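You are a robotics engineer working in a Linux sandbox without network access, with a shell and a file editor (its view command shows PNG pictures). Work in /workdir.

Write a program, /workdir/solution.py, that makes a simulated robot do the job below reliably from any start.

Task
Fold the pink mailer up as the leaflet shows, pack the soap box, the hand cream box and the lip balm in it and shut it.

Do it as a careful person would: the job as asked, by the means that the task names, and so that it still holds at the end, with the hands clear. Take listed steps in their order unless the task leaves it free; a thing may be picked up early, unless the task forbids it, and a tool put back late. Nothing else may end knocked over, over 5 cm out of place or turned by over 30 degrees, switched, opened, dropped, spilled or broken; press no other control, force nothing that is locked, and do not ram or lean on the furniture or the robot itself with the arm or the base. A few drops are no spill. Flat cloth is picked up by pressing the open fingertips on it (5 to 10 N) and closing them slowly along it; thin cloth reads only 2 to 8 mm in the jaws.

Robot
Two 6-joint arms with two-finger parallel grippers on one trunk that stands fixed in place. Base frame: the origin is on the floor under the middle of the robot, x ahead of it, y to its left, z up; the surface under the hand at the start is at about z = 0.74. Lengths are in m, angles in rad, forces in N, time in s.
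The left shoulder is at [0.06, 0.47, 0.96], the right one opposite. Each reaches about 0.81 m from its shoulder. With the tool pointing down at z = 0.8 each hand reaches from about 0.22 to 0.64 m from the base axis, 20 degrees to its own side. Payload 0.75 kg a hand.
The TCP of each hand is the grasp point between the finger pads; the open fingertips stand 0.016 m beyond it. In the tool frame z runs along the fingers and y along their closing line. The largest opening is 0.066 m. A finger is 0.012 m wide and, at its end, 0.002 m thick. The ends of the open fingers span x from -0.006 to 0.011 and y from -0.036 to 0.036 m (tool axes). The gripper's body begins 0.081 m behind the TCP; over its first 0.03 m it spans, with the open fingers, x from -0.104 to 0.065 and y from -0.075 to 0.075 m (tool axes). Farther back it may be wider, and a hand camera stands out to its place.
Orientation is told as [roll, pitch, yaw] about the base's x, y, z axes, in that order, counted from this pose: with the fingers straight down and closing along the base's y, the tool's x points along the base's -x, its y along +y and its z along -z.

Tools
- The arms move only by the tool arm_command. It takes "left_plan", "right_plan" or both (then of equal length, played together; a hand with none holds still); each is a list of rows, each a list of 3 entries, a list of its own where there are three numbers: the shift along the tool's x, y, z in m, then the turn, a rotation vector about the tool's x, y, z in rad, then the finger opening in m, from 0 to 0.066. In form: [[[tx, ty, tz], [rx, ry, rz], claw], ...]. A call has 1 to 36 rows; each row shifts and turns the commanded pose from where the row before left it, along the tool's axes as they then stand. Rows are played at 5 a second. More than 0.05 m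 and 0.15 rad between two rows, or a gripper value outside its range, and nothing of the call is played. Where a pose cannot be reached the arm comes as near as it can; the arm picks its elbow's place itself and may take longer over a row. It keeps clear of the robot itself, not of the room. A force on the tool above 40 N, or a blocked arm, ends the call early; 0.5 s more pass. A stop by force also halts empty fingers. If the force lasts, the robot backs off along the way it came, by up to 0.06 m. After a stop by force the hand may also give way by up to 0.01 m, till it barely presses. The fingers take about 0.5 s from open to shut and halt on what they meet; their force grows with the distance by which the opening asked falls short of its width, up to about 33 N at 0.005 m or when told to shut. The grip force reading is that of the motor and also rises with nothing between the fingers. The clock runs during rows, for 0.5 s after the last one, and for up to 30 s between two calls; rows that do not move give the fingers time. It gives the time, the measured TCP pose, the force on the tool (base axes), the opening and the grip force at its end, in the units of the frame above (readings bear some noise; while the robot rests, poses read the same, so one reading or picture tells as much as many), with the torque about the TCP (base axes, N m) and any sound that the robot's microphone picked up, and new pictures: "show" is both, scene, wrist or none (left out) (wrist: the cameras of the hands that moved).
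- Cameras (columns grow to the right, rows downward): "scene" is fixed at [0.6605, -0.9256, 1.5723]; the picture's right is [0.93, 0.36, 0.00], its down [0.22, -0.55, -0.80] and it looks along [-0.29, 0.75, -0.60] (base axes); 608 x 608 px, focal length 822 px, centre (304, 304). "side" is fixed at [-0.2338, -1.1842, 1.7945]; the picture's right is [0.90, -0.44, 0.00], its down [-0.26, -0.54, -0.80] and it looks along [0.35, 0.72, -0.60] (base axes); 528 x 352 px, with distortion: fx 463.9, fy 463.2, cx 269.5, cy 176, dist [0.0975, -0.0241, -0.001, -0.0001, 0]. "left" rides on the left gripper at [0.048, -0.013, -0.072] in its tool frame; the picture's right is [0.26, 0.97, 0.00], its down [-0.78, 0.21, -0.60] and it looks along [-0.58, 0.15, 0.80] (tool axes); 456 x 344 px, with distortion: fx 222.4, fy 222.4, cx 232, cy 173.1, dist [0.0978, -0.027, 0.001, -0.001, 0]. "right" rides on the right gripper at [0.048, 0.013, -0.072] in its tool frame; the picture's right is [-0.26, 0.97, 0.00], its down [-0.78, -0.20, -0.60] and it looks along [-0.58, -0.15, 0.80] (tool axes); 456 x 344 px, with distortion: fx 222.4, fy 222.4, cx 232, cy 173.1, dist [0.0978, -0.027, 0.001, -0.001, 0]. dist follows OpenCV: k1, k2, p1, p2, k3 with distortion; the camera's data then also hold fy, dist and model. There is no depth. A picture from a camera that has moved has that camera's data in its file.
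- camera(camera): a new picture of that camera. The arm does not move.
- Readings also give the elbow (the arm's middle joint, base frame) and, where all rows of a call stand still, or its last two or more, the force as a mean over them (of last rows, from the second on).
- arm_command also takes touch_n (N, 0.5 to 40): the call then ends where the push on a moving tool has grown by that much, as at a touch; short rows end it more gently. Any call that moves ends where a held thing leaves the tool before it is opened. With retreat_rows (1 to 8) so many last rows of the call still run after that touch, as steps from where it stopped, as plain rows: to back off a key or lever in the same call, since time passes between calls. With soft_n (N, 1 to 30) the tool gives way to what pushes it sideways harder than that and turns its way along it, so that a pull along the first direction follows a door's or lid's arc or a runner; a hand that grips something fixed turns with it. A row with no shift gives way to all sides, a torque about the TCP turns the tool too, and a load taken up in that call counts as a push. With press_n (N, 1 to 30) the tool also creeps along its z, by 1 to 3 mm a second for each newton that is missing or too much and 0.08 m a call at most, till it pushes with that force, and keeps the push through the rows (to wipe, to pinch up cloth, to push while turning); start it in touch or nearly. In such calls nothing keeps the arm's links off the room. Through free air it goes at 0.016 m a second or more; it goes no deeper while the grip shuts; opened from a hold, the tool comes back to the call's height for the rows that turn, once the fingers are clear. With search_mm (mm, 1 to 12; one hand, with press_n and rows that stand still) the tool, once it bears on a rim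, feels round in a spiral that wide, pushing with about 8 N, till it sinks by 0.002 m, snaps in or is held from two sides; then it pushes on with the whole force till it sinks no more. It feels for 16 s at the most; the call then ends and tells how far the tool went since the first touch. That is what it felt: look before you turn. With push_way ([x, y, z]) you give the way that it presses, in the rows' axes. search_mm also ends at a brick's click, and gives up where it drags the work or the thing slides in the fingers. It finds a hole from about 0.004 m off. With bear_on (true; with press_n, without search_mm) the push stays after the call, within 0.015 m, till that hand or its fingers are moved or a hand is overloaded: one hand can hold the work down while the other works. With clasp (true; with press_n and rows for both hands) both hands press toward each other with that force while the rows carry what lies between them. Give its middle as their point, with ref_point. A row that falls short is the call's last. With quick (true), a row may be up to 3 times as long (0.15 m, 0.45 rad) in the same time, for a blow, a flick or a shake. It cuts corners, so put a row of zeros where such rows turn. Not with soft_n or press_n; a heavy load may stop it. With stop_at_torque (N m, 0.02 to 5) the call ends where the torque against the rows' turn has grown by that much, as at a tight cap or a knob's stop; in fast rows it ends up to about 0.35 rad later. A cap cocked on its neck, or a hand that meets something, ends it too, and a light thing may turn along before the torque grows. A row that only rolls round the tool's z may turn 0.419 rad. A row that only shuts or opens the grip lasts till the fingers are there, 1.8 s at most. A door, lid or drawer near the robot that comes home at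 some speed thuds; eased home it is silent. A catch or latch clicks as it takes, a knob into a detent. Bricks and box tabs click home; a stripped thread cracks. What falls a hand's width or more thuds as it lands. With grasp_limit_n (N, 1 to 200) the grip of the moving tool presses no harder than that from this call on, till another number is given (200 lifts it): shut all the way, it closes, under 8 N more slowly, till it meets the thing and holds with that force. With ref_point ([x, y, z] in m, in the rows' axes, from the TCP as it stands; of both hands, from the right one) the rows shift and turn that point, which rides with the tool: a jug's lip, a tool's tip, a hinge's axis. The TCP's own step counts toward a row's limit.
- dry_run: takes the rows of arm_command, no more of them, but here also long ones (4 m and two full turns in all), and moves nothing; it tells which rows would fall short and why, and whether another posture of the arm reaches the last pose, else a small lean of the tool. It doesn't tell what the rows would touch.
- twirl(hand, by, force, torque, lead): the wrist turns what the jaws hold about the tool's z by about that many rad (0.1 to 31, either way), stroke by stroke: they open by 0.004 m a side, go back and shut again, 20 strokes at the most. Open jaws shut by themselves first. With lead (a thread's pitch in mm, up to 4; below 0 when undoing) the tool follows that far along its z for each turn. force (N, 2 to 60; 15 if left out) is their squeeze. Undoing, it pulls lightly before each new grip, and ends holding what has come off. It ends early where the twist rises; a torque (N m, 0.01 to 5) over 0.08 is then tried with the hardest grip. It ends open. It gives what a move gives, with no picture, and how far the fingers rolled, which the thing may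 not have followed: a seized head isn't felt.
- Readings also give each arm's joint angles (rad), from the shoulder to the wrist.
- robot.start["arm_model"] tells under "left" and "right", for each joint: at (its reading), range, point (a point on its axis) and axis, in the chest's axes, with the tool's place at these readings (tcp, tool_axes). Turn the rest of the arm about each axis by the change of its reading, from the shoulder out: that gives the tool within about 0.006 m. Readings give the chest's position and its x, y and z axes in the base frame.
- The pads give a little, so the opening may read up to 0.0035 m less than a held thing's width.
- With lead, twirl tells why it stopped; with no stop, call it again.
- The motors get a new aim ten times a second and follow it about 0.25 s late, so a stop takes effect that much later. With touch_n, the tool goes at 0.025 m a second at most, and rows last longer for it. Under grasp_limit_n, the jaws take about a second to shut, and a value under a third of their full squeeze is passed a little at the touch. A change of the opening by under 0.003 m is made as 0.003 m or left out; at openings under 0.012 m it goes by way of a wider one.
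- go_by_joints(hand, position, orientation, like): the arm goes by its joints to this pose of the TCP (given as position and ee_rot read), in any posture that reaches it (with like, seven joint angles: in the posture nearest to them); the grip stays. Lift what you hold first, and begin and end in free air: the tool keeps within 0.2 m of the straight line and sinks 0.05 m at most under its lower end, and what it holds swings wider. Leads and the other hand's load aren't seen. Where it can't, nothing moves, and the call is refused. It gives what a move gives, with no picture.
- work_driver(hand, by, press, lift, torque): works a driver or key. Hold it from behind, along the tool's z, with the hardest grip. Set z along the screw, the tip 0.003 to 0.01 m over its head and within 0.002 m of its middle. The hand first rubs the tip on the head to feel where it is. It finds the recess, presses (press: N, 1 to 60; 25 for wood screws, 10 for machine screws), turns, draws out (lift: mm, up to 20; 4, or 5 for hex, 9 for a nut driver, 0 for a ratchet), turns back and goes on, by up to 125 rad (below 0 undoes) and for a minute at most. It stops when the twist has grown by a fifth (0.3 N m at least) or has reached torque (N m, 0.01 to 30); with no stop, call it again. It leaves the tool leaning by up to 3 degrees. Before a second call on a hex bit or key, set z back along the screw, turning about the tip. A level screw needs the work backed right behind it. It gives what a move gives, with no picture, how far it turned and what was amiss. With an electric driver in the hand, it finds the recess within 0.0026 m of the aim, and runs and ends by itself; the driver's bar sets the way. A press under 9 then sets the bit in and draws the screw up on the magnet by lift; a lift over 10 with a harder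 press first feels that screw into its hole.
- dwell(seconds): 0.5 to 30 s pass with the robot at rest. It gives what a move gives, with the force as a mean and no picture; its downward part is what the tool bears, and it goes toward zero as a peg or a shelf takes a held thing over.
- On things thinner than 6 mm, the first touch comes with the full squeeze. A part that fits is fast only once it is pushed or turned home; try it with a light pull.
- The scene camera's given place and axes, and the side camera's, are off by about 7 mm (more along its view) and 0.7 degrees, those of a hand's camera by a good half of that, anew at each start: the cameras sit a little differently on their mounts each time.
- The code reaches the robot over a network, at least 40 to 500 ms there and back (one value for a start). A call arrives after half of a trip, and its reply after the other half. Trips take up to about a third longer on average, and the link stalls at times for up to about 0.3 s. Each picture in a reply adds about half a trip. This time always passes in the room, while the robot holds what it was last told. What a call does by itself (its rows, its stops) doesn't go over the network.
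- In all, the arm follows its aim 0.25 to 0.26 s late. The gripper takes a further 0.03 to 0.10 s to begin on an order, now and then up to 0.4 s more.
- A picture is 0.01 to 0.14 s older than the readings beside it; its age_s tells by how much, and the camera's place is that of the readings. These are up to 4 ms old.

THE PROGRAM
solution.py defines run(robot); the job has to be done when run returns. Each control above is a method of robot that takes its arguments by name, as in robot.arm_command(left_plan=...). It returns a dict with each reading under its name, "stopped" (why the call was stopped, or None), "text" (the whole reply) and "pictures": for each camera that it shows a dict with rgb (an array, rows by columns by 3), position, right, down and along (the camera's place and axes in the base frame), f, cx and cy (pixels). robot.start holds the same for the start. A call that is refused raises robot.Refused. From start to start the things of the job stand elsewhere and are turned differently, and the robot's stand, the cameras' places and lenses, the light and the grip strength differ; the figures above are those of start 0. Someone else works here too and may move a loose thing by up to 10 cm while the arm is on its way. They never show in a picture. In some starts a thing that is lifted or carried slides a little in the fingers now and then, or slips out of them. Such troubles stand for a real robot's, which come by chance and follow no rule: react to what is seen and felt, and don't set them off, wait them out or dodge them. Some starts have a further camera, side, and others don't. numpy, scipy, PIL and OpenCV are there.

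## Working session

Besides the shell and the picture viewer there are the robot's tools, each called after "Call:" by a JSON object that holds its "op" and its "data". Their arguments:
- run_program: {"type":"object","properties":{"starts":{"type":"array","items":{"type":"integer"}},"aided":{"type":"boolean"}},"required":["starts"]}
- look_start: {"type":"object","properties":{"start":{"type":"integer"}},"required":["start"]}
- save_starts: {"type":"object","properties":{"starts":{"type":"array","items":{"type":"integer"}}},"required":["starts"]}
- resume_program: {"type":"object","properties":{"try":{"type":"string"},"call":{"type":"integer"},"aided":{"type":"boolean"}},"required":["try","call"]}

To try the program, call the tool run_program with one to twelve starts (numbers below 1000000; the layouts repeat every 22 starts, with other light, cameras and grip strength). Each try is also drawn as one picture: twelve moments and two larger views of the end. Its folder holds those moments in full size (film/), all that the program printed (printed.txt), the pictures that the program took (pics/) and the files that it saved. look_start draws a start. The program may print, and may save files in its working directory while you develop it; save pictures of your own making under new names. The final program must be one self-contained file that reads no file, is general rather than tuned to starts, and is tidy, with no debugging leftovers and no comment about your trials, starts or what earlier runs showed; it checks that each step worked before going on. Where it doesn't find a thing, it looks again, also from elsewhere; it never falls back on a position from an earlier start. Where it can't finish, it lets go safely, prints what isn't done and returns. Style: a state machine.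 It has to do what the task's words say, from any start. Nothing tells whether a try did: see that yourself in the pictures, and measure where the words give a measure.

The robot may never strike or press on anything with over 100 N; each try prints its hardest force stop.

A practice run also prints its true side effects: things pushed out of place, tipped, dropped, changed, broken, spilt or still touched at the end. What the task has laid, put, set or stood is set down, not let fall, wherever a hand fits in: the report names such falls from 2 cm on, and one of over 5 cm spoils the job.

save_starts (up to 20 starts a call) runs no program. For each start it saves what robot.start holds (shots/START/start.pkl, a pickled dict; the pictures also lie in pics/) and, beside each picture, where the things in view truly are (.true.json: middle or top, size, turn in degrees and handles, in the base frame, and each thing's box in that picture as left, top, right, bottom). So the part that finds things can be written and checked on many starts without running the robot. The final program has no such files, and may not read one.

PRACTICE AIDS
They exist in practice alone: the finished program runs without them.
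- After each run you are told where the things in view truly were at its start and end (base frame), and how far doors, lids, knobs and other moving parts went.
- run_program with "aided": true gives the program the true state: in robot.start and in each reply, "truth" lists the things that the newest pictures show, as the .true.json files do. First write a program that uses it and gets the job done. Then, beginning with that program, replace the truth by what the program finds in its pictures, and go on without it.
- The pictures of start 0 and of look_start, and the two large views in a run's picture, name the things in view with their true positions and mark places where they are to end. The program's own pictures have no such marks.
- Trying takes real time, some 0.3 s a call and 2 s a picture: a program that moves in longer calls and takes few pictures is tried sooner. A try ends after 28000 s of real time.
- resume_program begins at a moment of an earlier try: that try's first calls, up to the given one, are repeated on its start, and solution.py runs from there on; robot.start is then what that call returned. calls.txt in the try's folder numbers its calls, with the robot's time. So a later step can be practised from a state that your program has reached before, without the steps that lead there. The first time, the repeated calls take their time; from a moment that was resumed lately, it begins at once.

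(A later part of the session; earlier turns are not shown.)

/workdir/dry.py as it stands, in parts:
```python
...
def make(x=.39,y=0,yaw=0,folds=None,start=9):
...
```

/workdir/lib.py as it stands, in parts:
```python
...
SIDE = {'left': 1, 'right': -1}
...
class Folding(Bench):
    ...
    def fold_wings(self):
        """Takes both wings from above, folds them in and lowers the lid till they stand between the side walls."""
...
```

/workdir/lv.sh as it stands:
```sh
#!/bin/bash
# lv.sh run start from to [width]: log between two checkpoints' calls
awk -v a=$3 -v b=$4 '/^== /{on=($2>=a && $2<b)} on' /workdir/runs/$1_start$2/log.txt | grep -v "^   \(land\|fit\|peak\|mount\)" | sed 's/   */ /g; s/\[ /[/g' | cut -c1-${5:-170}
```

```bash
cd /workdir && cat src/c_vision.py
```

```text
# ---------------------------------------------------------------- pictures

class View:
    """A picture with its camera, and maps of its colours that do not depend on the light."""

    def __init__(self, picture):
        self.rgb = np.asarray(picture['rgb'])
        axes = np.array([picture['right'], picture['down'], picture['along']], float).T
        self.given = self.pose = np.array(picture['position'], float), Rotation.from_matrix(axes).as_matrix()
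        self.focal = vec(picture['f'], picture.get('fy', picture['f']))
        self.centre = vec(picture['cx'], picture['cy'])
        self.dist = np.array(picture.get('dist', np.zeros(5)), float)
        smooth = cv2.GaussianBlur(self.rgb.astype(np.float32), (0, 0), 0.7)
        logs = np.log(smooth + 6)
        self.bright = smooth.max(axis=2) / np.percentile(smooth.max(axis=2), 90)
        magenta = logs[..., 0] + logs[..., 2] - 2 * logs[..., 1]
        warm = logs[..., 0] - logs[..., 2]
        grey = (self.bright > 0.55) & (np.abs(magenta) < 0.2) & (np.abs(warm) < 0.4)
        if grey.sum() > 500:
            magenta, warm = magenta - np.median(magenta[grey]), warm - np.median(warm[grey])
        self.dark = (self.bright < 0.3) & ((magenta < 0.45) | (self.bright < 0.12))
        pink = (magenta > 0.2) & (magenta < 0.55) & (warm > 0.05) & (warm < 0.35)
        self.bare = (self.bright > 0.45) & (pink | (np.abs(magenta) < 0.12) & (np.abs(warm) < 0.15))
        solid = cv2.morphologyEx(np.uint8(~self.bare), cv2.MORPH_OPEN, np.ones((3, 3)))
        regions = cv2.connectedComponents(np.pad(solid, 1, constant_values=1))[1]
        self.surroundings = cv2.dilate(np.uint8(regions == regions[0, 0]), np.ones((3, 3)))[1:-1, 1:-1] > 0
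        self.marks = {'soap box': magenta < -0.2, 'hand cream box': warm - np.abs(magenta) / 2 > 0.35, 'lip balm': magenta > 0.72}
        self.tints = {name: np.clip(tint, 0, 1) for name, tint in (
            ('mailer', magenta / 0.38), ('soap box', -magenta / 0.36),
            ('hand cream box', (warm - np.abs(magenta) / 2) / 0.55), ('lip balm', (magenta + 3 * np.minimum(warm, 0)) / 0.3))}

    def project(self, points, pose=None):
        position, axes = pose or self.pose
        q = (points - position) @ axes
        depth = np.maximum(q[..., 2], 1e-3)
        x, y = q[..., 0] / depth, q[..., 1] / depth
        k1, k2, p1, p2, k3 = self.dist
        r2 = np.minimum(x * x + y * y, 2.5)
        gain = 1 + r2 * (k1 + r2 * (k2 + r2 * k3))
        lens = np.stack([x * gain + (2 * p1 * x * y + p2 * (r2 + 2 * x * x)) * (r2 < 2.5),
                         y * gain + (2 * p2 * x * y + p1 * (r2 + 2 * y * y)) * (r2 < 2.5)], -1)
        return np.clip(lens * self.focal + self.centre, -2e4, 2e4)

    def inside(self, pixels, margin=0):
        rows, cols = self.dark.shape
        return ((pixels[..., 0] >= margin) & (pixels[..., 0] <= cols - 1 - margin)
                & (pixels[..., 1] >= margin) & (pixels[..., 1] <= rows - 1 - margin))

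    def normals(self, points, ways, pose):
        """Pixels of points on lines, and the lines' normals in the picture."""
        pixels = self.project(points, pose)
        along = self.project(points + 0.001 * ways, pose) - pixels
        return pixels, along[:, ::-1] * [1, -1] / (np.linalg.norm(along, axis=1, keepdims=True) + 1e-9)

    def silhouette(self, plates, pose=None, scale=1):
        position, axes = pose or self.pose
        mask = np.zeros(np.multiply(self.dark.shape, scale), np.uint8)
        for plate, R, t in plates:
            sides = np.roll(plate.outline, -1, axis=0) - plate.outline
            dense = (plate.outline[:, None] + sides[:, None] * np.linspace(0, 1, 8, endpoint=False)[:, None])
            for layer in np.linspace(-1, 1, 3 + round(plate.half[2] / 0.0006) // 4 * 4):
                points = (dense.reshape(-1, 3) + layer * plate.half) @ R.T + t
                points = points[(points - position) @ axes[:, 2] > 0.01]
                if len(points) > 2:
                    pixels = (self.project(points, pose) + 0.5) * scale - 0.5
                    cv2.fillPoly(mask, [np.round(pixels * 8).astype(np.int32)], 1, shift=3)
        return mask


def sample(image, pixels):
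    grid = np.asarray(pixels, np.float32)
    flat = grid.reshape(-1, grid.shape[-2], 2)
    values = cv2.remap(np.asarray(image, np.float32), flat, None, cv2.INTER_LINEAR, borderMode=cv2.BORDER_REPLICATE)
    return values.reshape(grid.shape[:-1])


def nudged(pose, change):
    return pose[0] + change[:3], turn(change[3:6]) @ pose[1]


def find_steps(view, tint, blind, pixels, normals, reach):
    """Along each normal, the nearest place where the tint falls away. Gives which were found, and their pixels."""
    steps = np.arange(-reach - 4, reach + 4.1)
    line = pixels[:, None] + steps[:, None] * normals[:, None]
    values, hidden = sample(tint, line), (sample(blind, line) > 0.5) | ~view.inside(line)

    def mean(profile, shifts):
        return sum(profile[:, 4 + k:len(steps) - 4 + k] for k in shifts) / len(shifts)

    drop = mean(values, (-3, -2, -1)) - mean(values, (1, 2, 3))
    usable = (mean(hidden * 1.0, (-4, -3, 3, 4)) == 0) & (drop > 0.45)
    score = np.where(usable, drop - 0.3 * np.abs(steps[4:-4]) / max(reach, 6), -1)
    best, rows = score.argmax(1), np.arange(len(pixels))
    window = values[rows[:, None], best[:, None] + np.arange(1, 8)]
    high, low = window[:, :2].mean(1), window[:, -2:].mean(1)
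    share = np.clip((window - low[:, None]) / np.maximum(high - low, 0.2)[:, None], 0, 1)
    return score[rows, best] > 0, pixels + (steps[best + 4] + share.sum(1) - 3.5)[:, None] * normals


def robust_step(residuals, p, sigmas, reach):
    """One Gauss-Newton step on residuals in pixels, with Gaussian priors about zero.

    Gives the new parameters, their covariance and the number of residuals that agree with them.
    """
    r = residuals(p)
    jacobian = np.stack([(residuals(p + step * 0.01) - r) / 0.01 for step in np.diag(sigmas)], 1)
    move = np.zeros(len(p))
    for scale in (reach / 2, reach / 3, reach / 4, reach / 5):
        weights = 0.3 / (1 + ((r + jacobian @ move) / max(scale, 0.8)) ** 2) ** 2 / max(scale, 1)
        normal = jacobian.T @ (jacobian * weights[:, None]) + np.eye(len(p))
        move = -np.linalg.solve(normal, jacobian.T @ (weights * r) + p / sigmas)
    agree = int((np.abs(r + jacobian @ move) < 1.5).sum())
    return p + move * sigmas, np.linalg.inv(normal) * np.outer(sigmas, sigmas), agree


def match_outline(view, thing, pose, reach):
    """Pairs the silhouette of a thing with the picture's edges.

    Gives the indices of the rim points, their outward normals, the pixels found and the number of points in sight.
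    """
    plates, points = thing.plates(), rim_points(thing)
    pixels, normals = view.normals(points, np.vstack([plate.ways @ R.T for plate, R, _ in plates]), pose)
    across = pixels[:, None] + vec(-3, -1, 1, 3)[:, None] * normals[:, None]
    cover = sample(view.silhouette(plates, pose, 2), (across + 0.5) * 2 - 0.5) > 0.5
    outward = cover[:, :2].all(1) & ~cover[:, 2:].any(1)
    inward = cover[:, 2:].all(1) & ~cover[:, :2].any(1)
    normals[inward] *= -1
    index = np.flatnonzero((outward | inward) & view.inside(pixels, 4) & ((points - pose[0]) @ pose[1][:, 2] > 0.02))
    if len(index) == 0:
        return index, normals[index], pixels[index], 0
    found, edges = find_steps(view, view.tints[thing.name], view.dark, pixels[index], normals[index], reach)
    in_sight = int((sample(view.dark, across[index]) < 0.5).all(1).sum())
    return index[found], normals[index][found], edges[found], in_sight


class Fit(NamedTuple):
    values: np.ndarray
    covariance: np.ndarray
    agree: int      # points of the silhouette that lie on an edge
    share: float    # their share of those in sight


def refine(views, state_of, sigmas, reaches=(24, 16, 10, 6, 4, 3)):
    """Fits parameters so that a thing's silhouette meets the pictures'.

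    state_of(parameters) gives the thing and one camera pose for each view.
    """
    sigmas = np.asarray(sigmas, float)
    fit = Fit(np.zeros(len(sigmas)), np.diag(sigmas ** 2), 0, 0.0)
    for reach in reaches:
        thing, poses = state_of(fit.values)
        matches = [match_outline(view, thing, pose, reach) for view, pose in zip(views, poses)]

        def residuals(p):
            model, cameras = state_of(p)
            points = rim_points(model)
            return np.concatenate([((view.project(points[index], pose) - edges) * normals).sum(1)
                                   for view, pose, (index, normals, edges, _) in zip(views, cameras, matches)])

        if sum(len(match[0]) for match in matches) >= 8:
            values, covariance, agree = robust_step(residuals, fit.values, sigmas, reach)
            fit = Fit(values, covariance, agree, agree / max(sum(match[3] for match in matches), 1))
    return fit


def overlap(views, thing):
    """How well a thing's silhouette covers its colour in the views, and nothing else."""
    return sum(((2 * view.tints[thing.name] - 1) * ~view.dark)[view.silhouette(thing.plates()) > 0].sum() for view in views)


def fit_mount(views):
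    """How a hand camera sits off its given pose (tool frame), from the outline of the fingertips; None if unseen."""
    lines = (((18.6, 8.8, -20), (11.5, -1.4, 11), 14), ((7, 0, 16), (1.2, 0, 16), 6), ((-1.3, 0, 13), (-6.9, 0, -20), 14))
    ways = np.vstack([[-s * unit(np.subtract(b, a) * vec(1, s, 1))] * n for s in (1, -1) for a, b, n in lines])
    finger = np.vstack([np.linspace(a, b, n) for a, b, n in lines]) / 1000

    def outline(view, p):
        play = p[6:].reshape(-1, 2)[views.index(view)]
        points = [(finger + vec(0, view.gap / 2 + shift, 0)) * (1, s, 1) for s, shift in zip((1, -1), play)]
        return view.normals(np.vstack(points), ways, nudged(view.in_tool, p))

    sigmas = np.r_[0.003, 0.003, 0.004, 0.007, 0.007, 0.007, [0.0007] * 2 * len(views)]
    values, agree = np.zeros(len(sigmas)), 0
    for reach in (24, 18, 12, 8, 5, 3):
        lines_seen = [outline(view, values) for view in views]
        steps = [find_steps(view, np.clip((0.6 - view.bright) / 0.45, 0, 1), view.bright < 0, *line, reach)
                 for view, line in zip(views, lines_seen)]

        def residuals(p):
            return np.concatenate([((outline(view, p)[0] - edges) * normals).sum(1)[found]
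                                   for view, (_, normals), (found, edges) in zip(views, lines_seen, steps)])

        values, _, agree = robust_step(residuals, values, sigmas, reach)
    log('   mount', round(agree / len(ways) / len(views), 2), values[:6] * [1e3, 1e3, 1e3, 57, 57, 57], values[6:] * 1e3)
    return values[:6] if agree > 0.4 * len(ways) * len(views) else None


def search_table(views, lying, yaws, cell, hidden=()):
    """Likely places of a flat thing, the best first: where its top covers its colour in the views, with none around.

    lying(x, y, yaw) makes the thing.
    """
    plate, _, centre = lying(0, 0, 0).plates()[0]
    x, y = np.meshgrid(np.arange(0.0, 0.8, cell), np.arange(-0.6, 0.6, cell), indexing='ij')
    grid = np.stack([x, y, np.full_like(x, centre[2] + plate.half[2])], -1)
    votes, voters = np.zeros_like(x), np.zeros_like(x)
    for view in views:
        pixels, tint = view.project(grid), view.tints[lying(0, 0, 0).name]
        blind = view.dark | view.surroundings & (tint < 0.8) | cv2.dilate(view.silhouette(hidden), np.ones((5, 5))).astype(bool)
        in_sight = view.inside(pixels) * (1 - sample(blind, pixels))
        votes += (2 * sample(tint, pixels) - 1) * in_sight
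        voters += in_sight
    reach = int(np.linalg.norm(rim_points(lying(0, 0, 0))[:, :2], axis=1).max() / cell) + 7
    evidence = np.pad(votes / np.maximum(voters, 1), reach).astype(np.float32)
    best, best_yaw = np.full_like(x, -1), np.zeros_like(x)
    for yaw in yaws:
        shape = np.zeros((2 * reach + 1, 2 * reach + 1), np.uint8)
        for plate, R, t in lying(0, 0, yaw).plates():
            cv2.fillPoly(shape, [np.round((plate.outline @ R.T + t)[:, 1::-1] / cell + reach).astype(np.int32)], 1)
        around = cv2.dilate(shape, np.ones((13, 13))) - shape
        inner = cv2.matchTemplate(evidence, (shape / shape.sum()).astype(np.float32), cv2.TM_CCORR)
        outer = cv2.matchTemplate(np.maximum(evidence, 0), (around / around.sum()).astype(np.float32), cv2.TM_CCORR)
        best_yaw[inner - outer > best] = yaw
        best = np.maximum(best, inner - outer)
    best[np.hypot(x - SHOULDER[0], np.abs(y) - SHOULDER[1]) > 0.73] = -1
    while best.max() > 0.1:
        peak = np.unravel_index(best.argmax(), best.shape)
        log('   peak', round(best[peak], 2))
        yield lying(x[peak], y[peak], best_yaw[peak])
        best[np.hypot(x - x[peak], y - y[peak]) < 0.05] = -1


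def search_blank(views):
    return next(search_table(views, Mailer, range(-180, 180, 3), 0.005), None)


def search_mailer(views, mailer):
    """Places near the given one at which the mailer, folded as it is, would lie on its colour in the views."""
    points, scores = face_points(mailer)[::4] - mailer.origin, {}
    shifts = np.array(list(product(np.arange(-0.12, 0.121, 0.015), np.arange(-0.12, 0.121, 0.015), [0])))
    for yaw in range(-48, 49, 8):
        total = 0
        for view in views:
            pixels = view.project(mailer.origin + shifts[:, None] + points @ rz(yaw).T)
            total += np.mean(sample((view.tints['mailer'] - 0.6) * ~view.dark, pixels) * view.inside(pixels), axis=1)
        scores[(*shifts[total.argmax(), :2], yaw)] = total.max()
    return [mailer.moved(*move) for move in sorted(scores, key=scores.get, reverse=True)[:3]]


def shifted_between(before, after, blank):
    """Whether the blank has moved between two pictures of a fixed camera."""
    places = []
    for view in before, after:
        fit = refine([view], lambda p: (blank.moved(*p), [view.given]), [0.02, 0.02, 6])
        places.append(np.r_[fit.values / (0.004, 0.004, 1.5), fit.share / 0.25])
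    log('   shift', *places)
    return np.abs(places[0] - places[1]).max() > 1


def seen_in_box(views, name, mailer):
    """Whether a view shows a good part of the item's top inside the box."""
    floor = np.array([[mailer.point(u, v, CARD + 16) for u in range(-52, 53, 2)] for v in range(-86, 87, 2)])
    area = max(4e-6 * sample(view.marks[name] & (view.bright > 0.15), view.project(floor)).sum() for view in views if view.arm)
    log('   in box', name, round(area / cv2.contourArea(np.float32(SHAPES[name].outline[:, :2])), 2))
    return area > 0.25 * cv2.contourArea(np.float32(SHAPES[name].outline[:, :2]))


def search_item(views, name, mailer):
    """Where the item lies on the table, or None."""
    disc = Item.lying(name, 0, 0, 0).round
    for guess in islice(search_table(views, partial(Item.lying, name), [0] if disc else range(0, 180, 6), 0.0025,
                                     mailer.plates() if disc else ()), 4):
        if sum(fit_item(view, guess, [0.006, 0.006, 0.001, 0.01, 0.01, 0.1]) is not None for view in views) >= 2:
            return guess
    return None


def fit_item(view, item, sigmas):
    """Moves and turns an item (by about sigmas, in m and rad along its axes) till it meets the picture; None if it does not."""
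    def state_of(p):
        return item._replace(centre=item.centre + item.axes @ p[:3], axes=item.axes @ turn(p[3:] * (1, 1, not item.round))), [view.pose]

    fit = refine([view], state_of, sigmas, (20, 14, 10, 6, 4, 3))
    log('   fit', f'{fit.share:.2f}/{fit.agree}', fit.values * [1e3, 1e3, 1e3, 57, 57, 57])
    return state_of(fit.values)[0] if fit.share > 0.55 and fit.agree > 12 else None


def find_clutter(views, items):
    """Points in the other things that stand on the table: columns under places through which no view sees the table."""
    x, y, z = np.meshgrid(np.arange(0.2, 0.62, 0.007), np.arange(-0.6, 0.6, 0.007), TABLE + np.arange(0.025, 0.16, 0.008), indexing='ij')
    grid = np.stack([x, y, z], -1).reshape(len(x), -1, 3)
    free, witnesses = np.zeros(grid.shape[:2], bool), np.zeros(grid.shape[:2])
    for view in views:
        pixels = view.project(grid)
        known = np.zeros_like(view.bare)
        for item in items:
            known |= (cv2.dilate(view.silhouette(item.plates()), np.ones((7, 7))) > 0) & (view.bright > 0.45)
        free |= view.inside(pixels) & (sample(cv2.erode(np.uint8(view.bare | known), np.ones((5, 5))), pixels) > 0.5)
        witnesses += view.inside(pixels) & (sample(~(view.bare | view.surroundings | known), pixels) > 0.5)
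    lumps, _ = ndimage.label((~free & (witnesses >= 2)).reshape(x.shape), np.ones((3, 3, 3)))
    filled = (lumps > 0) & (np.bincount(lumps.ravel())[lumps] >= 5)
    return grid.reshape(*x.shape, 3)[np.logical_or.accumulate(filled[..., ::-1], axis=2)[..., ::-1]]
```

```bash
cd /workdir && ./lv.sh 074 7 728 900 200; ls runs/074_start7 | head -80 | tr '\n' ' '; ls runs/074_start7/pics | tail -30 | tr '\n' ' '
```

```text
== 728 fold the lid's wings in (0) t=1264
#736 pinched l tip [70.4 113. 134.2] lag [0.2 0.2 -1.6] F [-3.3 2. 0.1] gap 1.8
#736 pinched r tip [76.6 -112.8 132.1] lag [-1.2 -0.6 -0.6] F [2.5 0.6 0.5] gap 1.8
#737 wings l tip [-21.5 78.7 77.4] lag [5.1 7.7 1.8] F [-1.4 -3.1 3.4] gap 3.5
#737 wings r tip [-20.9 -83.6 77.9] lag [4.5 -2.7 1.2] F [-0.6 2.3 4. ] gap 4.0
 #740 T: ([0.438, 0.025, 0.741], -5, 0) R.lid wing 90, L.lid wing 89, L.top 80, R.top 87, L.front ear 90, L.inner 99, R.inner 92, L.outer 90, R.outer 90, L.back ear 90, lid 56, front 89, R.front ear 9
 #743 STOP stopped in row 9 (right hand): the force on the tool passed its limit at 40 N (the reading [-1.4, 0.6, 1.1] [-0.4, 0.5, -0.7]
MISHAP stopped in row 9 (right hand): the force on the tool passed its limit at 40 N (the readings are from after the stop); the commanded pose is now the measured one
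 #751 SEEN 0.321 0.017 6 share 1.04 n 998 err -2 -1 -0| lid 20/18 L.top 90/80 L.inner 90/99 L.wing 79/78 R.wing 24/61
== 751 fold the lid's wings in (1) t=1332
#762 pinched l tip [10.8 96.2 121. ] lag [-1.7 -3.7 0.4] F [1.2 -1.4 -0.6] gap 2.9
#762 pinched r tip [15.4 -129.4 91.1] lag [6.8 17. 35. ] F [-0.1 0.6 4.1] gap 0.0
MISHAP the fingers missed the card
 #774 SEEN 0.327 0.028 3 share 1.03 n 1064 err -2 -1 0| lid 24/24 L.top 90/82 L.inner 90/98 L.wing 74/81 R.wing 48/52
== 774 fold the lid's wings in (2) t=1378
HALT
 #775 T: ([0.329, 0.029, 0.742], 3, 0) L.lid wing 81, R.lid wing 52, L.top 82, R.top 95, L.outer 90, L.inner 98, R.outer 90, lid 24, R.inner 85, R.back ear 90
calls.txt ck_438.pkl ck_557.pkl ck_615.pkl ck_640.pkl ck_674.pkl ck_687.pkl ck_728.pkl ck_751.pkl ck_774.pkl ck_lowleft.pkl ck_lowright.pkl film film.png log.txt pics printed.txt scan_703.pkl seen_448_left.jpg seen_448_scene.jpg seen_448_side.jpg seen_465_left.jpg seen_465_right.jpg seen_465_scene.jpg seen_465_side.jpg seen_470_left.jpg seen_470_right.jpg seen_470_scene.jpg seen_470_side.jpg seen_475_left.jpg seen_475_right.jpg seen_475_scene.jpg seen_475_side.jpg seen_480_left.jpg seen_480_right.jpg seen_480_scene.jpg seen_480_side.jpg seen_485_left.jpg seen_485_right.jpg seen_485_scene.jpg seen_485_side.jpg seen_490_left.jpg seen_490_right.jpg seen_490_scene.jpg seen_490_side.jpg seen_495_left.jpg seen_495_right.jpg seen_495_scene.jpg seen_495_side.jpg seen_557_left.jpg seen_557_right.jpg seen_557_scene.jpg seen_557_side.jpg seen_565_right.jpg seen_565_scene.jpg seen_565_side.jpg seen_615_left.jpg seen_615_right.jpg seen_615_scene.jpg seen_615_side.jpg seen_626_right.jpg seen_626_scene.jpg seen_626_side.jpg seen_640_left.jpg seen_640_right.jpg seen_640_scene.jpg seen_640_side.jpg seen_654_right.jpg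 seen_654_scene.jpg seen_654_side.jpg seen_674_left.jpg seen_674_right.jpg seen_674_scene.jpg seen_674_side.jpg seen_687_left.jpg seen_687_right.jpg seen_687_scene.jpg seen_687_side.jpg seen_717_left.jpg seen_717_scene.jpg 776_side.json 776_side.png 777_left.json 777_left.png 778_right.json 778_right.png 788_scene.json 788_scene.png 789_left.json 789_left.png 790_right.json 790_right.png 798_scene.json 798_scene.png 799_side.json 799_side.png 800_left.json 800_left.png 801_right.json 801_right.png 821_scene.json 821_scene.png 822_side.json 822_side.png 823_left.json 823_left.png 824_right.json 824_right.png 825_scene.json 825_scene.png 
```

```bash
cd /workdir && cat mont.py | head -30; tail -50 runs/074_start7/calls.txt | cut -c1-200 | head -24; python -c "
import cv2,numpy as np
d='runs/074_start7/pics/'
ims=[cv2.imread(d+n) for n in ['788_scene.png','789_left.png','790_right.png','798_scene.png','800_left.png','801_right.png']]
ims=[cv2.resize(i,(560,int(560*i.shape[0]/i.shape[1]))) for i in ims]
ims=[cv2.resize(i,(int(420*i.shape[1]/i.shape[0]),420)) for i in ims]
cv2.imwrite('v/a.png',np.vstack([np.hstack(ims[:3]),np.hstack(ims[3:])]))
"
```

```text
import sys, cv2, numpy as np
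def mont(files, out, cols=3, h=500):
    ims=[]
    for f in files:
        crop=None
        if '@' in f:
            f,c=f.split('@'); crop=list(map(int,c.split(',')))
        im=cv2.imread(f)
        if crop: im=im[crop[1]:crop[3],crop[0]:crop[2]]
        s=h/im.shape[0]; im=cv2.resize(im,None,fx=s,fy=s,interpolation=cv2.INTER_CUBIC)
        cv2.putText(im,f.split('/')[-1][:-4],(5,18),0,0.6,(0,255,255),1); ims.append(im[:h])
    rows=[np.hstack(ims[i:i+cols]) for i in range(0,len(ims),cols)]
    W=max(r.shape[1] for r in rows)
    cv2.imwrite(out,np.vstack([np.pad(r,((0,0),(0,W-r.shape[1]),(0,0))) for r in rows]))
if __name__=='__main__': mont(sys.argv[4:],sys.argv[1],int(sys.argv[2]),int(sys.argv[3]))
726 1264.8 s camera
727 1265.2 s camera
728 1265.5 s camera
729 1268.6 s arm_command
730 1271.0 s arm_command
731 1272.6 s arm_command
732 1273.6 s arm_command
733 1274.6 s arm_command
734 1275.5 s arm_command
735 1276.4 s arm_command
736 1278.2 s arm_command
737 1286.2 s arm_command
738 1286.4 s camera
739 1286.7 s camera
740 1287.0 s camera
741 1307.8 s dwell
742 1309.1 s arm_command
743 1311.8 s arm_command
744 1318.5 s arm_command
745 1324.2 s arm_command
746 1328.3 s arm_command
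747 1332.2 s arm_command
748 1332.5 s camera
749 1332.8 s camera
```

View /workdir/v/a.png

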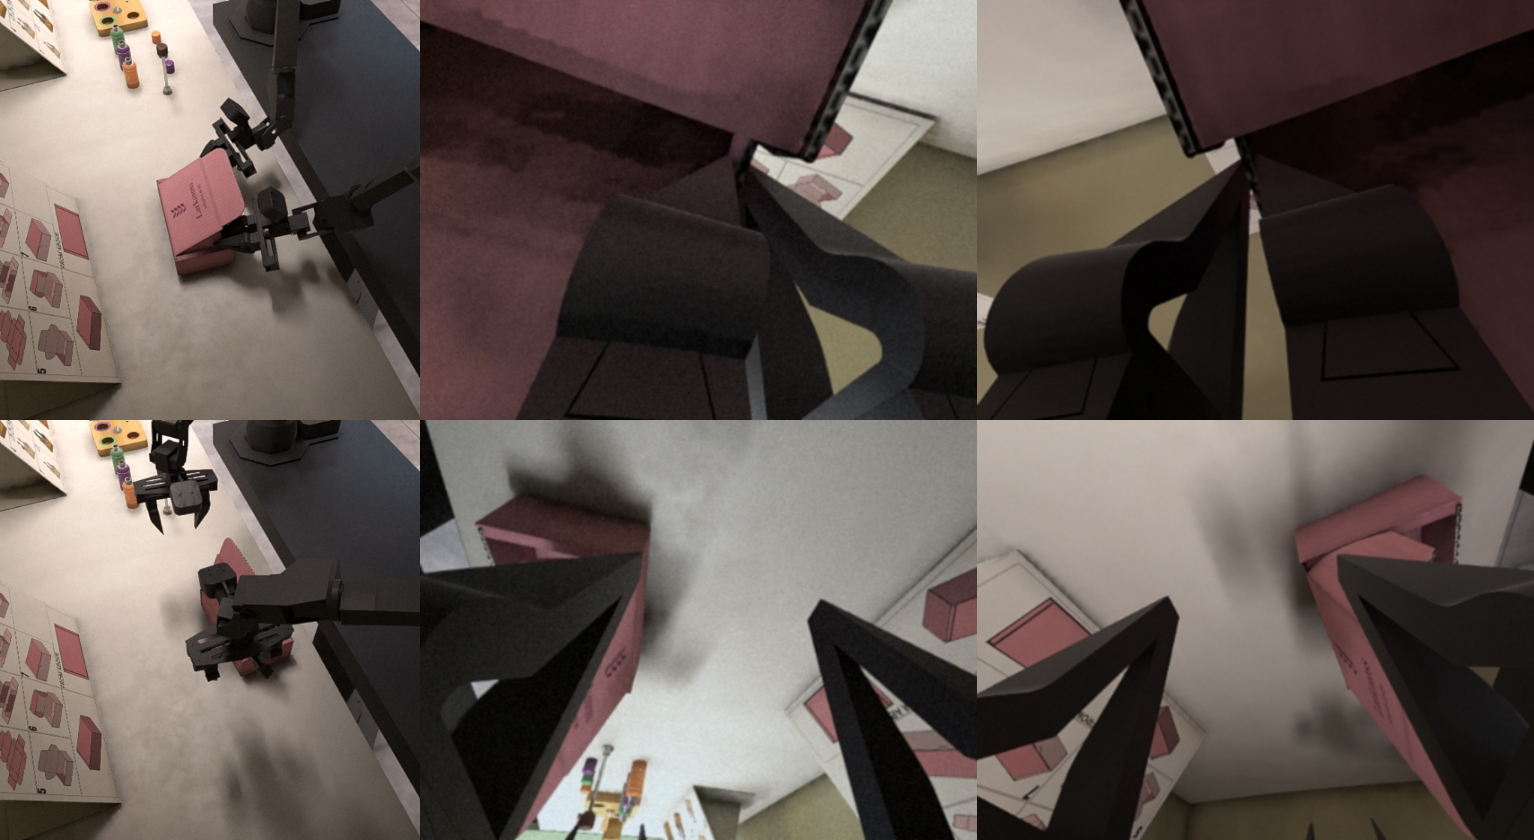

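```bash
cd /workdir && cat dry.py; cat t21.py; cat clear.py | head -60
```

```text
"""offline: plays Job methods with a perfect arm; reports reach, joints, clearances"""
import lib,pickle,numpy as np,harness,inspect,clear
from lib import *
np.set_printoptions(precision=0,suppress=True,linewidth=220)
lib.wlog=lib.st=lib.truth=lib.save=lib.seen=lambda *a,**k:None; lib.log=lambda *a:None
class Fake:
    def __init__(s,start): s.start=start
VERB=0; STATE={}; TRACE=[]; LIMIT=6
_folded=Mailer.folded; _init=Aim.__new__
def make(x=.39,y=0,yaw=0,folds=None,start=9):
    j=Job(Fake(pickle.load(open(f'/workdir/shots/{start}/start.pkl','rb')))); j.mailer=Mailer(x,y,yaw,folds); H=j.hands
    for name in('on','against'):
        if hasattr(j,name):
            def wrap(f):
                def g(panel,folds,*a,**k):
                    aim=f(panel,folds,*a,**k); STATE[id(aim.axes)]=(aim.axes,j.mailer.folded(folds),panel); return aim
                return g
            setattr(j,name,wrap(getattr(j,name)))
    def play(paths,step=.03,rest=0,**k):
        f=[x for x in inspect.stack()[1:] if x.function not in('go','travel','play','settle','<lambda>','travel_both')][0]
        res={a:dict(miss=0,Q=[],C={}) for a in paths}
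        for aims in zip(*paths.values()):
            a0={arm:arm.aim for arm in paths}
            for i in range(1,5):
                for arm,aim in zip(paths,aims): arm.command(a0[arm].toward(aim,i/4))
                for arm,aim in zip(paths,aims):
                    r=res[arm]; r['Q'].append(arm.wanted); r['miss']=max(r['miss'],arm.miss(arm.aim,arm.wanted))
                    s=STATE.get(id(aim.axes))
                    if i==4 or (i==2 and not s):
                        m=s[1] if s else j.mailer; TRACE.append((f.function,arm.hand,arm.aim,m))
                        for kk,v in clear.clearances(arm.aim,m,H.other(arm).aim).items(): r['C'][kk]=min(v,r['C'].get(kk,999))
        for arm,r in res.items():
            arm.joints=arm.wanted.copy(); arm.gap=max(arm.aim.gap,.002); Q=np.degrees(r['Q'])
            C={k:v for k,v in r['C'].items() if v<(LIMIT+8 if k.endswith(('hand','platform','table','caddy','easel')) else LIMIT) and ('tip' not in k or v<-1 or 'hand' in k)}
            bad=r['miss']>.001 or np.abs(Q[:,4]).min()<14 or C
            if bad or VERB: print(f'{f.function}:{f.lineno}',arm.hand[0],'MISS %.0f'%(r['miss']*1e3) if r['miss']>.001 else '',Q[-1],'Q6 %.0f'%np.abs(Q[:,4]).min() if np.abs(Q[:,4]).min()<20 else '',harness.short(clear.worst(C,5,True)))
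    H.play=play; H.wait=lambda s:None; H.settle=lambda *a,**k:None; j.look=lambda *a,**k:None; j.land=lambda arm,aim,f:H.travel(arm,j.beside(aim,0,0,8),aim)
    H.play({a:[j.parked(a)] for a in (j.left,j.right)})
    return j
import dry
from dry import *
F={'front':88,'back':78,'lid':-8,'left wing':10,'left outer':50,'left top':41,'left inner':65,'right outer':14}|{f'{h} {w} ear':85 for h in SIDE for w in('front','back')}
j=make(.395,.02,0,F); j.hold_base(j.right); j.look_from(j.left,0); j.raise_flap(j.left)
print('R'); F|={'left outer':90,'left top':90,'left inner':90,'right outer':50,'right top':41,'right inner':65,'back':89}
j=make(.395,.02,0,F); j.hold_base(j.left); j.look_from(j.right,0); j.raise_flap(j.right)
"""dev only: clearances between gripper parts and the mailer, table, platform, other hand"""
import numpy as np,pickle,cv2
from lib import *
np.set_printoptions(precision=0,suppress=True,linewidth=220)
def _hex(c,n=(5,5,7)):
    c=np.array(c,float).reshape(2,2,2,3); out=[]
    for k,a in enumerate(np.linspace(0,1,n[2])):
        for i,b in enumerate(np.linspace(0,1,n[0])):
            for j,d in enumerate(np.linspace(0,1,n[1])):
                if k in(0,n[2]-1) or i in(0,n[0]-1) or j in(0,n[1]-1):
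                    p=c[0]*(1-a)+c[1]*a; p=p[0]*(1-b)+p[1]*b; out.append(p[0]*(1-d)+p[1]*d)
    return np.array(out)
def _box(x,y,z,n=(6,6,4)): return _hex([(a,b,c) for c in z for a in x for b in y],n)
FING=_hex([(x,y,16) for x in(-1,9) for y in(0,2)]+[(x,y,-42) for x in(-28,22) for y in(0,24)],(5,3,13))
ROOT=_box((-28,22),(0,24),(-42,-66),(5,3,4))
FIX={'rail':_box((-32,25),(-75,75),(-80,-95),(6,14,4)),'cam':_box((25,65),(-30,30),(-70,-110),(5,6,5)),
     'brk':_box((-104,-32),(-22,22),(-92,-130),(8,5,5)),'wrist':_box((-32,32),(-35,35),(-95,-230),(6,6,12))}
FOOT=[.66]
def parts(aim):
    g=aim.gap*500; P={}
    for s,n in((1,'f+'),(-1,'f-')):
        F=(np.vstack([FING,ROOT])+(0,g,0))*(1,s,1); P[n+'tip']=F[F[:,2]>4]; P[n]=F[F[:,2]<=4]
    P.update(FIX)
    return {k:v/1000@aim.axes.T+aim.tcp for k,v in P.items()}
def plate_dist(P,plate,R,t):
    q=(P-t)@R; o=plate.outline[:,:2]; e=np.roll(o,-1,0)-o; d=q[:,None,:2]-o
    s=np.clip((d*e).sum(-1)/(e*e).sum(-1),0,1); d2=np.linalg.norm(d-s[...,None]*e,axis=-1).min(1)
    cr=((o[:,1]>q[:,None,1])!=(np.roll(o,-1,0)[:,1]>q[:,None,1]))&(q[:,None,0]<o[:,0]+e[:,0]*(q[:,None,1]-o[:,1])/(e[:,1]+1e-12))
    d2=np.where(cr.sum(1)%2,0,d2); dz=np.abs(q[:,2])-plate.half[2]
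    return np.where(d2>0,np.hypot(d2,np.maximum(dz,0)),dz)
def clearances(aim,mailer,other=None,skip=()):
    P=parts(aim); out={}
    for name,(R,t) in mailer.frames().items():
        for k,p in P.items():
            if (k,name) in skip or name in skip or k in skip: continue
            out[f'{k}|{name}']=plate_dist(p,PANELS[name][3],R,t).min()*1000
    for k,p in P.items():
        if 'tip' not in k and k not in('f+','f-'): out[f'{k}|table']=(p[:,2].min()-TABLE)*1000
        out[f'{k}|caddy']=np.max([np.abs(p[:,0]-.375)-.07,p[:,1]+.335,p[:,2]-TABLE-.15],axis=0).min()*1000
        out[f'{k}|easel']=np.max([(FOOT[0]+.7*(p[:,2]-TABLE)-p[:,0])*.82,np.abs(p[:,1])-.27],axis=0).min()*1000
        out[f'{k}|platform']=np.maximum(p[:,0]-.18,p[:,2]-.83).min()*1000
    if other is not None:
        from scipy.spatial import cKDTree
        O=cKDTree(np.vstack(list(parts(other).values())))
        for k,p in P.items(): out[f'{k}|hand']=O.query(p)[0].min()*1000
    return out
def worst(c,n=4,tips=False):
    return ', '.join(f'{k} {v:.0f}' for k,v in sorted(((k,v) for k,v in c.items() if tips or 'tip' not in k),key=lambda x:x[1])[:n])
def reach(arm,aim):
    q=arm.posture(aim); return np.degrees(q),round(1000*arm.miss(aim,q))

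def best_pose(arm,make_aim,x0,scale,samples,skip=(),n=400,cap=25,seed=0):
    """random search of the parameters of make_aim for the largest clearance over samples [(mailer, other aim)]"""
    rng=np.random.default_rng(seed); q0=arm.posture(make_aim(np.array(x0,float)))
    def score(x):
        aim=make_aim(x); q=arm.inverse(aim,q0); C={}
        for m,o in samples:
            for k,v in clearances(aim,m,o,skip).items():
                if 'tip' not in k or 'hand' in k: C[k]=min(v-(8 if k.endswith(('hand','platform','table','caddy')) else 0),C.get(k,999))
        v=np.array(list(C.values()))
```

```bash
cd /workdir && cat > t23.py <<'E'
import dry,sys
from dry import *
dry.VERB=1
F={'front':88,'back':90,'lid':-8,'left wing':10,'right wing':0}|{f'{h} {w}':90 for h in SIDE for w in('front ear','back ear','outer','top','inner')}
for x,yaw in (.438,-5),(.395,0),(.41,0):
    print(x)
    j=make(x,.025,yaw,F,7); j.fold_wings()
E
python t23.py; grep -n "wings\|SEEN" runs/06[789]*/log.txt | cut -c1-200 | head -20
```

```text
0.438
make:38 l  [ 33.  -7. 110.   0.  77.  33.]  
make:38 r  [ 33.  -7. 110.   0.  77.  33.]  
move_clear:961 l  [ 30.  45.  44.  16.  90. -54.]  
move_clear:961 r  [ 33.  46.  42.  17.  89. -51.]  
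fold_wings:1447 l  [ 31.  46.  52.  16.  80. -55.]  
fold_wings:1447 r  [ 35.  48.  49.  17.  80. -52.]  
pinch:1000 l  [ 31.  46.  52.  16.  80. -55.]  f+|L.wing -1, f-|L.wing -1, f+tip|L.wing -1, f-tip|L.wing -1
pinch:1000 r  [ 35.  48.  49.  17.  80. -52.]  f+tip|R.wing -2, f-tip|R.wing -2, f+|R.wing -1, f-|R.wing -1
fold_wings:1453 l  [  61.   38.  119. -127.   59.  166.]  f+tip|L.wing -1, f-tip|L.wing -1, f+|L.wing -1, f-|L.wing -1
fold_wings:1453 r  [  69.   44.  102. -103.   62.  150.]  f+tip|R.wing -1, f+|R.wing -1, f-tip|R.wing -1, f-|R.wing -1
fold_wings:1458 l  [  60.   36.  120. -126.   55.  163.]  f-|L.wing 3
fold_wings:1458 r  [  69.   43.  103. -101.   59.  147.]  f+|R.wing 3
fold_wings:1459 l  [  58.   20.  140. -131.   57.  168.]  
fold_wings:1459 r  [  72.   27.  125. -102.   62.  153.]  
0.395
make:38 l  [ 33.  -7. 110.   0.  77.  33.]  
make:38 r  [ 33.  -7. 110.   0.  77.  33.]  
move_clear:961 l  [ 32.  30.  69.  16.  77. -50.]  
move_clear:961 r  [ 36.  40.  52.  17.  85. -54.]  
fold_wings:1447 l  [ 34.  34.  74.  16.  69. -51.]  
fold_wings:1447 r  [ 37.  43.  58.  17.  76. -55.]  
pinch:1000 l  [ 34.  34.  74.  16.  69. -51.]  f+tip|L.wing -2, f-tip|L.wing -2, f+|L.wing -1, f-|L.wing -1
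pinch:1000 r  [ 37.  43.  58.  17.  76. -55.]  f+|R.wing -1, f-|R.wing -1, f+tip|R.wing -1, f-tip|R.wing -1
fold_wings:1453 l  [  70.   37.  121. -112.   64.  164.]  f+tip|L.wing -2, f-tip|L.wing -2, f+|L.wing -1, f-|L.wing -1
fold_wings:1453 r  [  73.   41.  109. -106.   62.  156.]  f+tip|R.wing -2, f-tip|R.wing -2, f+|R.wing -1, f-|R.wing -1
fold_wings:1458 l  [  70.   35.  121. -112.   61.  160.]  f-|L.wing 3
fold_wings:1458 r  [  72.   40.  110. -105.   60.  152.]  f+|R.wing 3
fold_wings:1459 l  [  72.   20.  141. -111.   63.  165.]  
fold_wings:1459 r  [  75.   24.  131. -105.   62.  158.]  
0.41
make:38 l  [ 33.  -7. 110.   0.  77.  33.]  
make:38 r  [ 33.  -7. 110.   0.  77.  33.]  
move_clear:961 l  [ 31.  33.  64.  16.  80. -50.]  
move_clear:961 r  [ 35.  44.  45.  17.  89. -54.]  
fold_wings:1447 l  [ 33.  37.  70.  16.  71. -51.]  
fold_wings:1447 r  [ 36.  46.  53.  17.  79. -55.]  
pinch:1000 l  [ 33.  37.  70.  16.  71. -51.]  f+tip|L.wing -2, f-tip|L.wing -2, f+|L.wing -1, f-|L.wing -1
pinch:1000 r  [ 36.  46.  53.  17.  79. -55.]  f+|R.wing -1, f-|R.wing -1, f+tip|R.wing -1, f-tip|R.wing -1
fold_wings:1453 l  [  68.   38.  119. -114.   63.  163.]  f+tip|L.wing -2, f-tip|L.wing -2, f+|L.wing -1, f-|L.wing -1
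fold_wings:1453 r  [  71.   42.  108. -108.   61.  155.]  f+tip|R.wing -2, f-tip|R.wing -2, f+|R.wing -1, f-|R.wing -1
fold_wings:1458 l  [  67.   36.  120. -113.   60.  160.]  f-|L.wing 3
fold_wings:1458 r  [  70.   40.  109. -107.   58.  152.]  f+|R.wing 3
fold_wings:1459 l  [  69.   20.  140. -114.   62.  164.]  
fold_wings:1459 r  [  72.   24.  130. -108.   61.  158.]  
runs/067_start9/log.txt:1:  #532 SEEN 0.411 -0.004 -3 share 0.78 n 899 err 0 -3 0| front 88/? back 91/? lid -6/? L.front ear 90/90 L.back ear 90/? L.outer 90/90 L.top 90/88 L.inner 90/91 L.wing 14/9 R
runs/067_start9/log.txt:4:#536 wings l tip [ 53.2 114.5 128.7] lag [1.1 0.7 2.6] F [-0.6  0.2  6.9] gap 2.2
runs/067_start9/log.txt:5:#536 wings r tip [  57.1 -114.6  130.1] lag [ 1.7 -1.3  0.9] F [ 0.1 -1.9  1.9] gap 1.9
runs/067_start9/log.txt:6:#537 wings l tip [ 20.1  79.9 124.6] lag [2.7 1.8 4.2] F [-0.9  3.9  3.7] gap 4.6
runs/067_start9/log.txt:7:#537 wings r tip [ 20.5 -78.4 129. ] lag [ 2.5 -3.1 -0.1] F [-1.8 -6.4  8. ] gap 4.9
runs/067_start9/log.txt:9:#541 wings l tip [-7.1 85.6 98.6] lag [ 0.4 -1.1  3. ] F [1.4 0.5 1.7] gap 4.6
runs/067_start9/log.txt:10:#541 wings r tip [-10.2 -79.2 104.1] lag [ 3.5 -5.1 -2.5] F [0.3 0.1 6.9] gap 5.1
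runs/067_start9/log.txt:12:#545 wings l tip [-13.6  88.9  77.5] lag [-1.9 -2.3  1.6] F [ 1.  -2.1  2.6] gap 4.1
runs/067_start9/log.txt:13:#545 wings r tip [-19.5 -80.4  82.1] lag [ 4.  -5.8 -2.8] F [-3.2 -0.3  9.5] gap 4.9
runs/067_start9/log.txt:15:  #557 SEEN 0.403 -0.004 -5 share 0.88 n 1166 err -3 -3 -0| front 88/89 back 91/91 lid 30/30 L.front ear 90/90 L.back ear 90/? L.outer 90/90 L.top 90/88 L.inner 90/91 L.wing
runs/067_start9/log.txt:16:== checkpoint wings call 557 t=899.7
runs/067_start9/log.txt:18:  #566 SEEN 0.403 -0.004 -5 share 0.86 n 793 err -4 -4 -0| front 88/89 back 91/91 lid 30/30 L.front ear 90/? L.back ear 90/? L.outer 90/90 L.top 90/88 L.inner 90/? L.wing 89
runs/067_start9/log.txt:24:  #583 SEEN 0.408 -0.004 -8 share 0.71 n 632 err -4 -3 1| front 88/90 back 91/91 lid 63/63 tuck 11/-33 L.front ear 90/90 L.back ear 90/? L.outer 90/90 L.top 90/88 L.inner 90
runs/068_start9/log.txt:1:  #532 SEEN 0.411 -0.004 -3 share 0.78 n 898 err -0 -3 0| front 88/89 back 91/90 lid -6/-5 L.front ear 90/90 L.back ear 90/? L.outer 90/90 L.top 90/88 L.inner 90/91 L.wing 13
runs/068_start9/log.txt:4:#536 wings l tip [ 53.5 111.1 133. ] lag [1.8 1.7 1.2] F [0.  0.5 1.9] gap 2.2
runs/068_start9/log.txt:5:#536 wings r tip [  57.6 -111.9  132.5] lag [ 1.4 -1.4  1.5] F [ 0.1 -1.3  1.2] gap 2.2
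runs/068_start9/log.txt:6:#537 wings l tip [ 22.4  79.4 129.6] lag [2.7 2.8 2.4] F [1.4 2.9 0.8] gap 4.3
runs/068_start9/log.txt:7:#537 wings r tip [ 24.2 -79.9 132.2] lag [ 1.  -2.1 -0.1] F [-0.7 -5.2  7.3] gap 4.6
runs/068_start9/log.txt:9:#541 wings l tip [ -6.3  85.2 103.9] lag [-0.2 -0.4  1.6] F [1.1 2.2 2.6] gap 4.3
runs/068_start9/log.txt:10:#541 wings r tip [ -8.2 -79.5 108.9] lag [ 1.8 -5.  -3.3] F [ 0.1 -2.2  7.5] gap 5.1
```

```bash
cd /workdir && ./lv.sh 074 7 438 615 150 | grep -v SEEN; grep -A30 "rail" runs/065_start9/log.txt | sed 's/   */ /g; s/\[ /[/g' | cut -c1-150 | grep -v SEEN | head -24
```

```text
== 438 lock the left wall (0) t=848
455 raised [84.5 66.9 25.7 88.3 72.3] roll 92.6 gap 48.4 grip 0.3 F [-1.9 2.2 3.8] tip [3.5 63.2 76.1]
#460 pinched r tip [33.7 -96.4 46.8] lag [0.3 -1. -0.1] F [-0.8 -0.1 -0.2] gap 1.8
 back 92.23744079525069 91.8 [19. -95.9 36.9] [2.7 2.7 5.9]
 back 91.8250097424319 91.4 [19. -96.1 37.2] [0. 0.2 -0.3]
 back 91.89168620147466 91.4 [18.9 -96.1 37.1] [-0.4 0.2 0. ]
 back 91.81670416995031 91.4 [18.9 -96.1 37.1] [-1. -0.7 1. ]
 back 91.85481525063281 90.9 [20.8 -95.4 40.4] [-0.9 -0.5 -0.9]
 back 91.65761900702327 90.6 [21.9 -95.4 41.3] [-1.4 -0.8 -1.2]
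 back 91.24249589414826 89.9 [24.3 -95.3 42.9] [-1.7 0.3 -2.2]
499 rolled [89.6 85.3 60.7 88.2 nan] roll 146.0 gap 30.9 grip 1.2 F [0.6 1.5 2.5] tip [13. 91.3 42.9]
503 low [89.5 98. 62.5 88.2 89.2] roll 160.5 gap 29.3 grip 2.8 F [-1.7 2.1 2.4] tip [41.1 90.9 19.3]
== 503 lock the left wall (1) t=923
507 rail [88.9 82.8 82.1 88.2 89.3] roll 164.9 gap 29.3 grip 0.1 F [-2.3 3.9 9.1] tip [37.8 86.9 8.6]
510 rail [88.9 83.5 81.7 85.4 89.3] roll 165.2 gap 28.6 grip 0.1 F [-3.5 5.8 23.8] tip [36.9 84.9 8.6]
513 shut18 [90. 70.7 109.5 85.4 89.2] roll 180.2 gap 9.1 grip 32.7 F [3.1 -3.3 13.1] tip [35.2 77. 8.1]
517 pressed [90.1 73.3 106.9 85.4 89.3] roll 180.2 gap 9.7 grip 8.5 F [-1.4 3.8 26.7] tip [34.9 76.6 8.1]
522 rail [89.9 78.1 101.1 85.4 88.8] roll 179.2 gap 30.7 grip 1.5 F [-2.7 6.4 14.8] tip [42.3 94.4 9.1]
525 rail [90.4 78.4 100.8 85.4 88.6] roll 179.2 gap 30.4 grip 0.3 F [0.8 4.6 26.4] tip [41.8 94.2 8.1]
528 shut18 [90.4 79. 101.4 82.7 88.2] roll 180.4 gap 9.6 grip 32.9 F [-0.1 -4. 14.2] tip [35.9 80.1 8.4]
532 pressed [90.4 78.9 101.4 82.7 88.2] roll 180.3 gap 11.7 grip 8.9 F [-3.6 7.6 28.9] tip [36.1 80.3 8.4]
537 rail [89.7 77.6 101.6 83. 88.2] roll 179.2 gap 29.3 grip 0.0 F [-2.2 6.2 14.5] tip [42.1 92.5 8.1]
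540 rail [90. 77.7 101.5 83. 88.1] roll 179.2 gap 29.3 grip 0.0 F [-3. 7.2 23.7] tip [41.4 92.2 7.7]
543 shut18 [89.7 79.8 100.5 83.4 87.8] roll 180.3 gap 9.0 grip 33.1 F [2.8 -5.3 13.2] tip [38.1 78. 8.5]
 #544 ! heard: click, click
547 pressed [90.4 80.2 100.2 85.9 87.8] roll 180.4 gap 10.0 grip 9.5 F [-3.7 7.4 29.4] tip [37.8 78.7 8.7]
== 557 lock the right wall (0) t=976
569 raised [80.1 84. 21.1 88. 87.4] roll 105.1 gap 48.4 grip 0.1 F [-1.4 -2.2 2.1] tip [2.5 -65.7 69.3]
577 rolled [90.4 86. 60.7 88.1 87.7] roll 146.7 gap 30.2 grip 3.4 F [-2.8 -4.8 4.5] tip [12.8 -98.1 39.4]
582 low [89.7 97.3 61.9 nan 87.7] roll 159.2 gap 29.6 grip 2.2 F [-3. -1.7 -1.3] tip [39.4 -94.9 18.7]
== 582 lock the right wall (1) t=1026
586 rail [89.1 97.5 63.7 nan 87.8] roll 161.2 gap 30.2 grip 3.3 F [1. -3.5 12.7] tip [41. -94.8 11.4]
589 rail [89.1 97.9 63.1 88.7 87.8] roll 161.0 gap 30.2 grip 3.6 F [0. -4.2 27.2] tip [40.9 -94.3 11.4]
592 shut18 [88.9 84.1 82.7 nan 87.8] roll 166.8 gap 23.0 grip 30.1 F [7.1 8.9 11.9] tip [39.5 -83.6 11.3]
595 shut12 [89. 82.9 84.4 nan 87.8] roll 167.3 gap 22.5 grip 28.5 F [4.2 6.8 9. ] tip [39.3 -84.1 11.2]
598 shut6 [89. 80.1 88.6 nan 87.8] roll 168.7 gap 21.1 grip 30.4 F [1.2 5. 4.4] tip [39.2 -85.8 11.8]
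601 shut-4 [89.9 72.2 108. nan 87.4] roll 180.2 gap 9.0 grip 33.0 F [-0.1 -0.1 -2.1] tip [44.8 -88.8 15.2]
 #603 ! heard: click, click
605 pressed [89.6 87.1 93.3 nan 89.1] roll 180.4 gap 9.6 grip 8.3 F [3.3 1.6 22.6] tip [44. -88.8 11.5]
```

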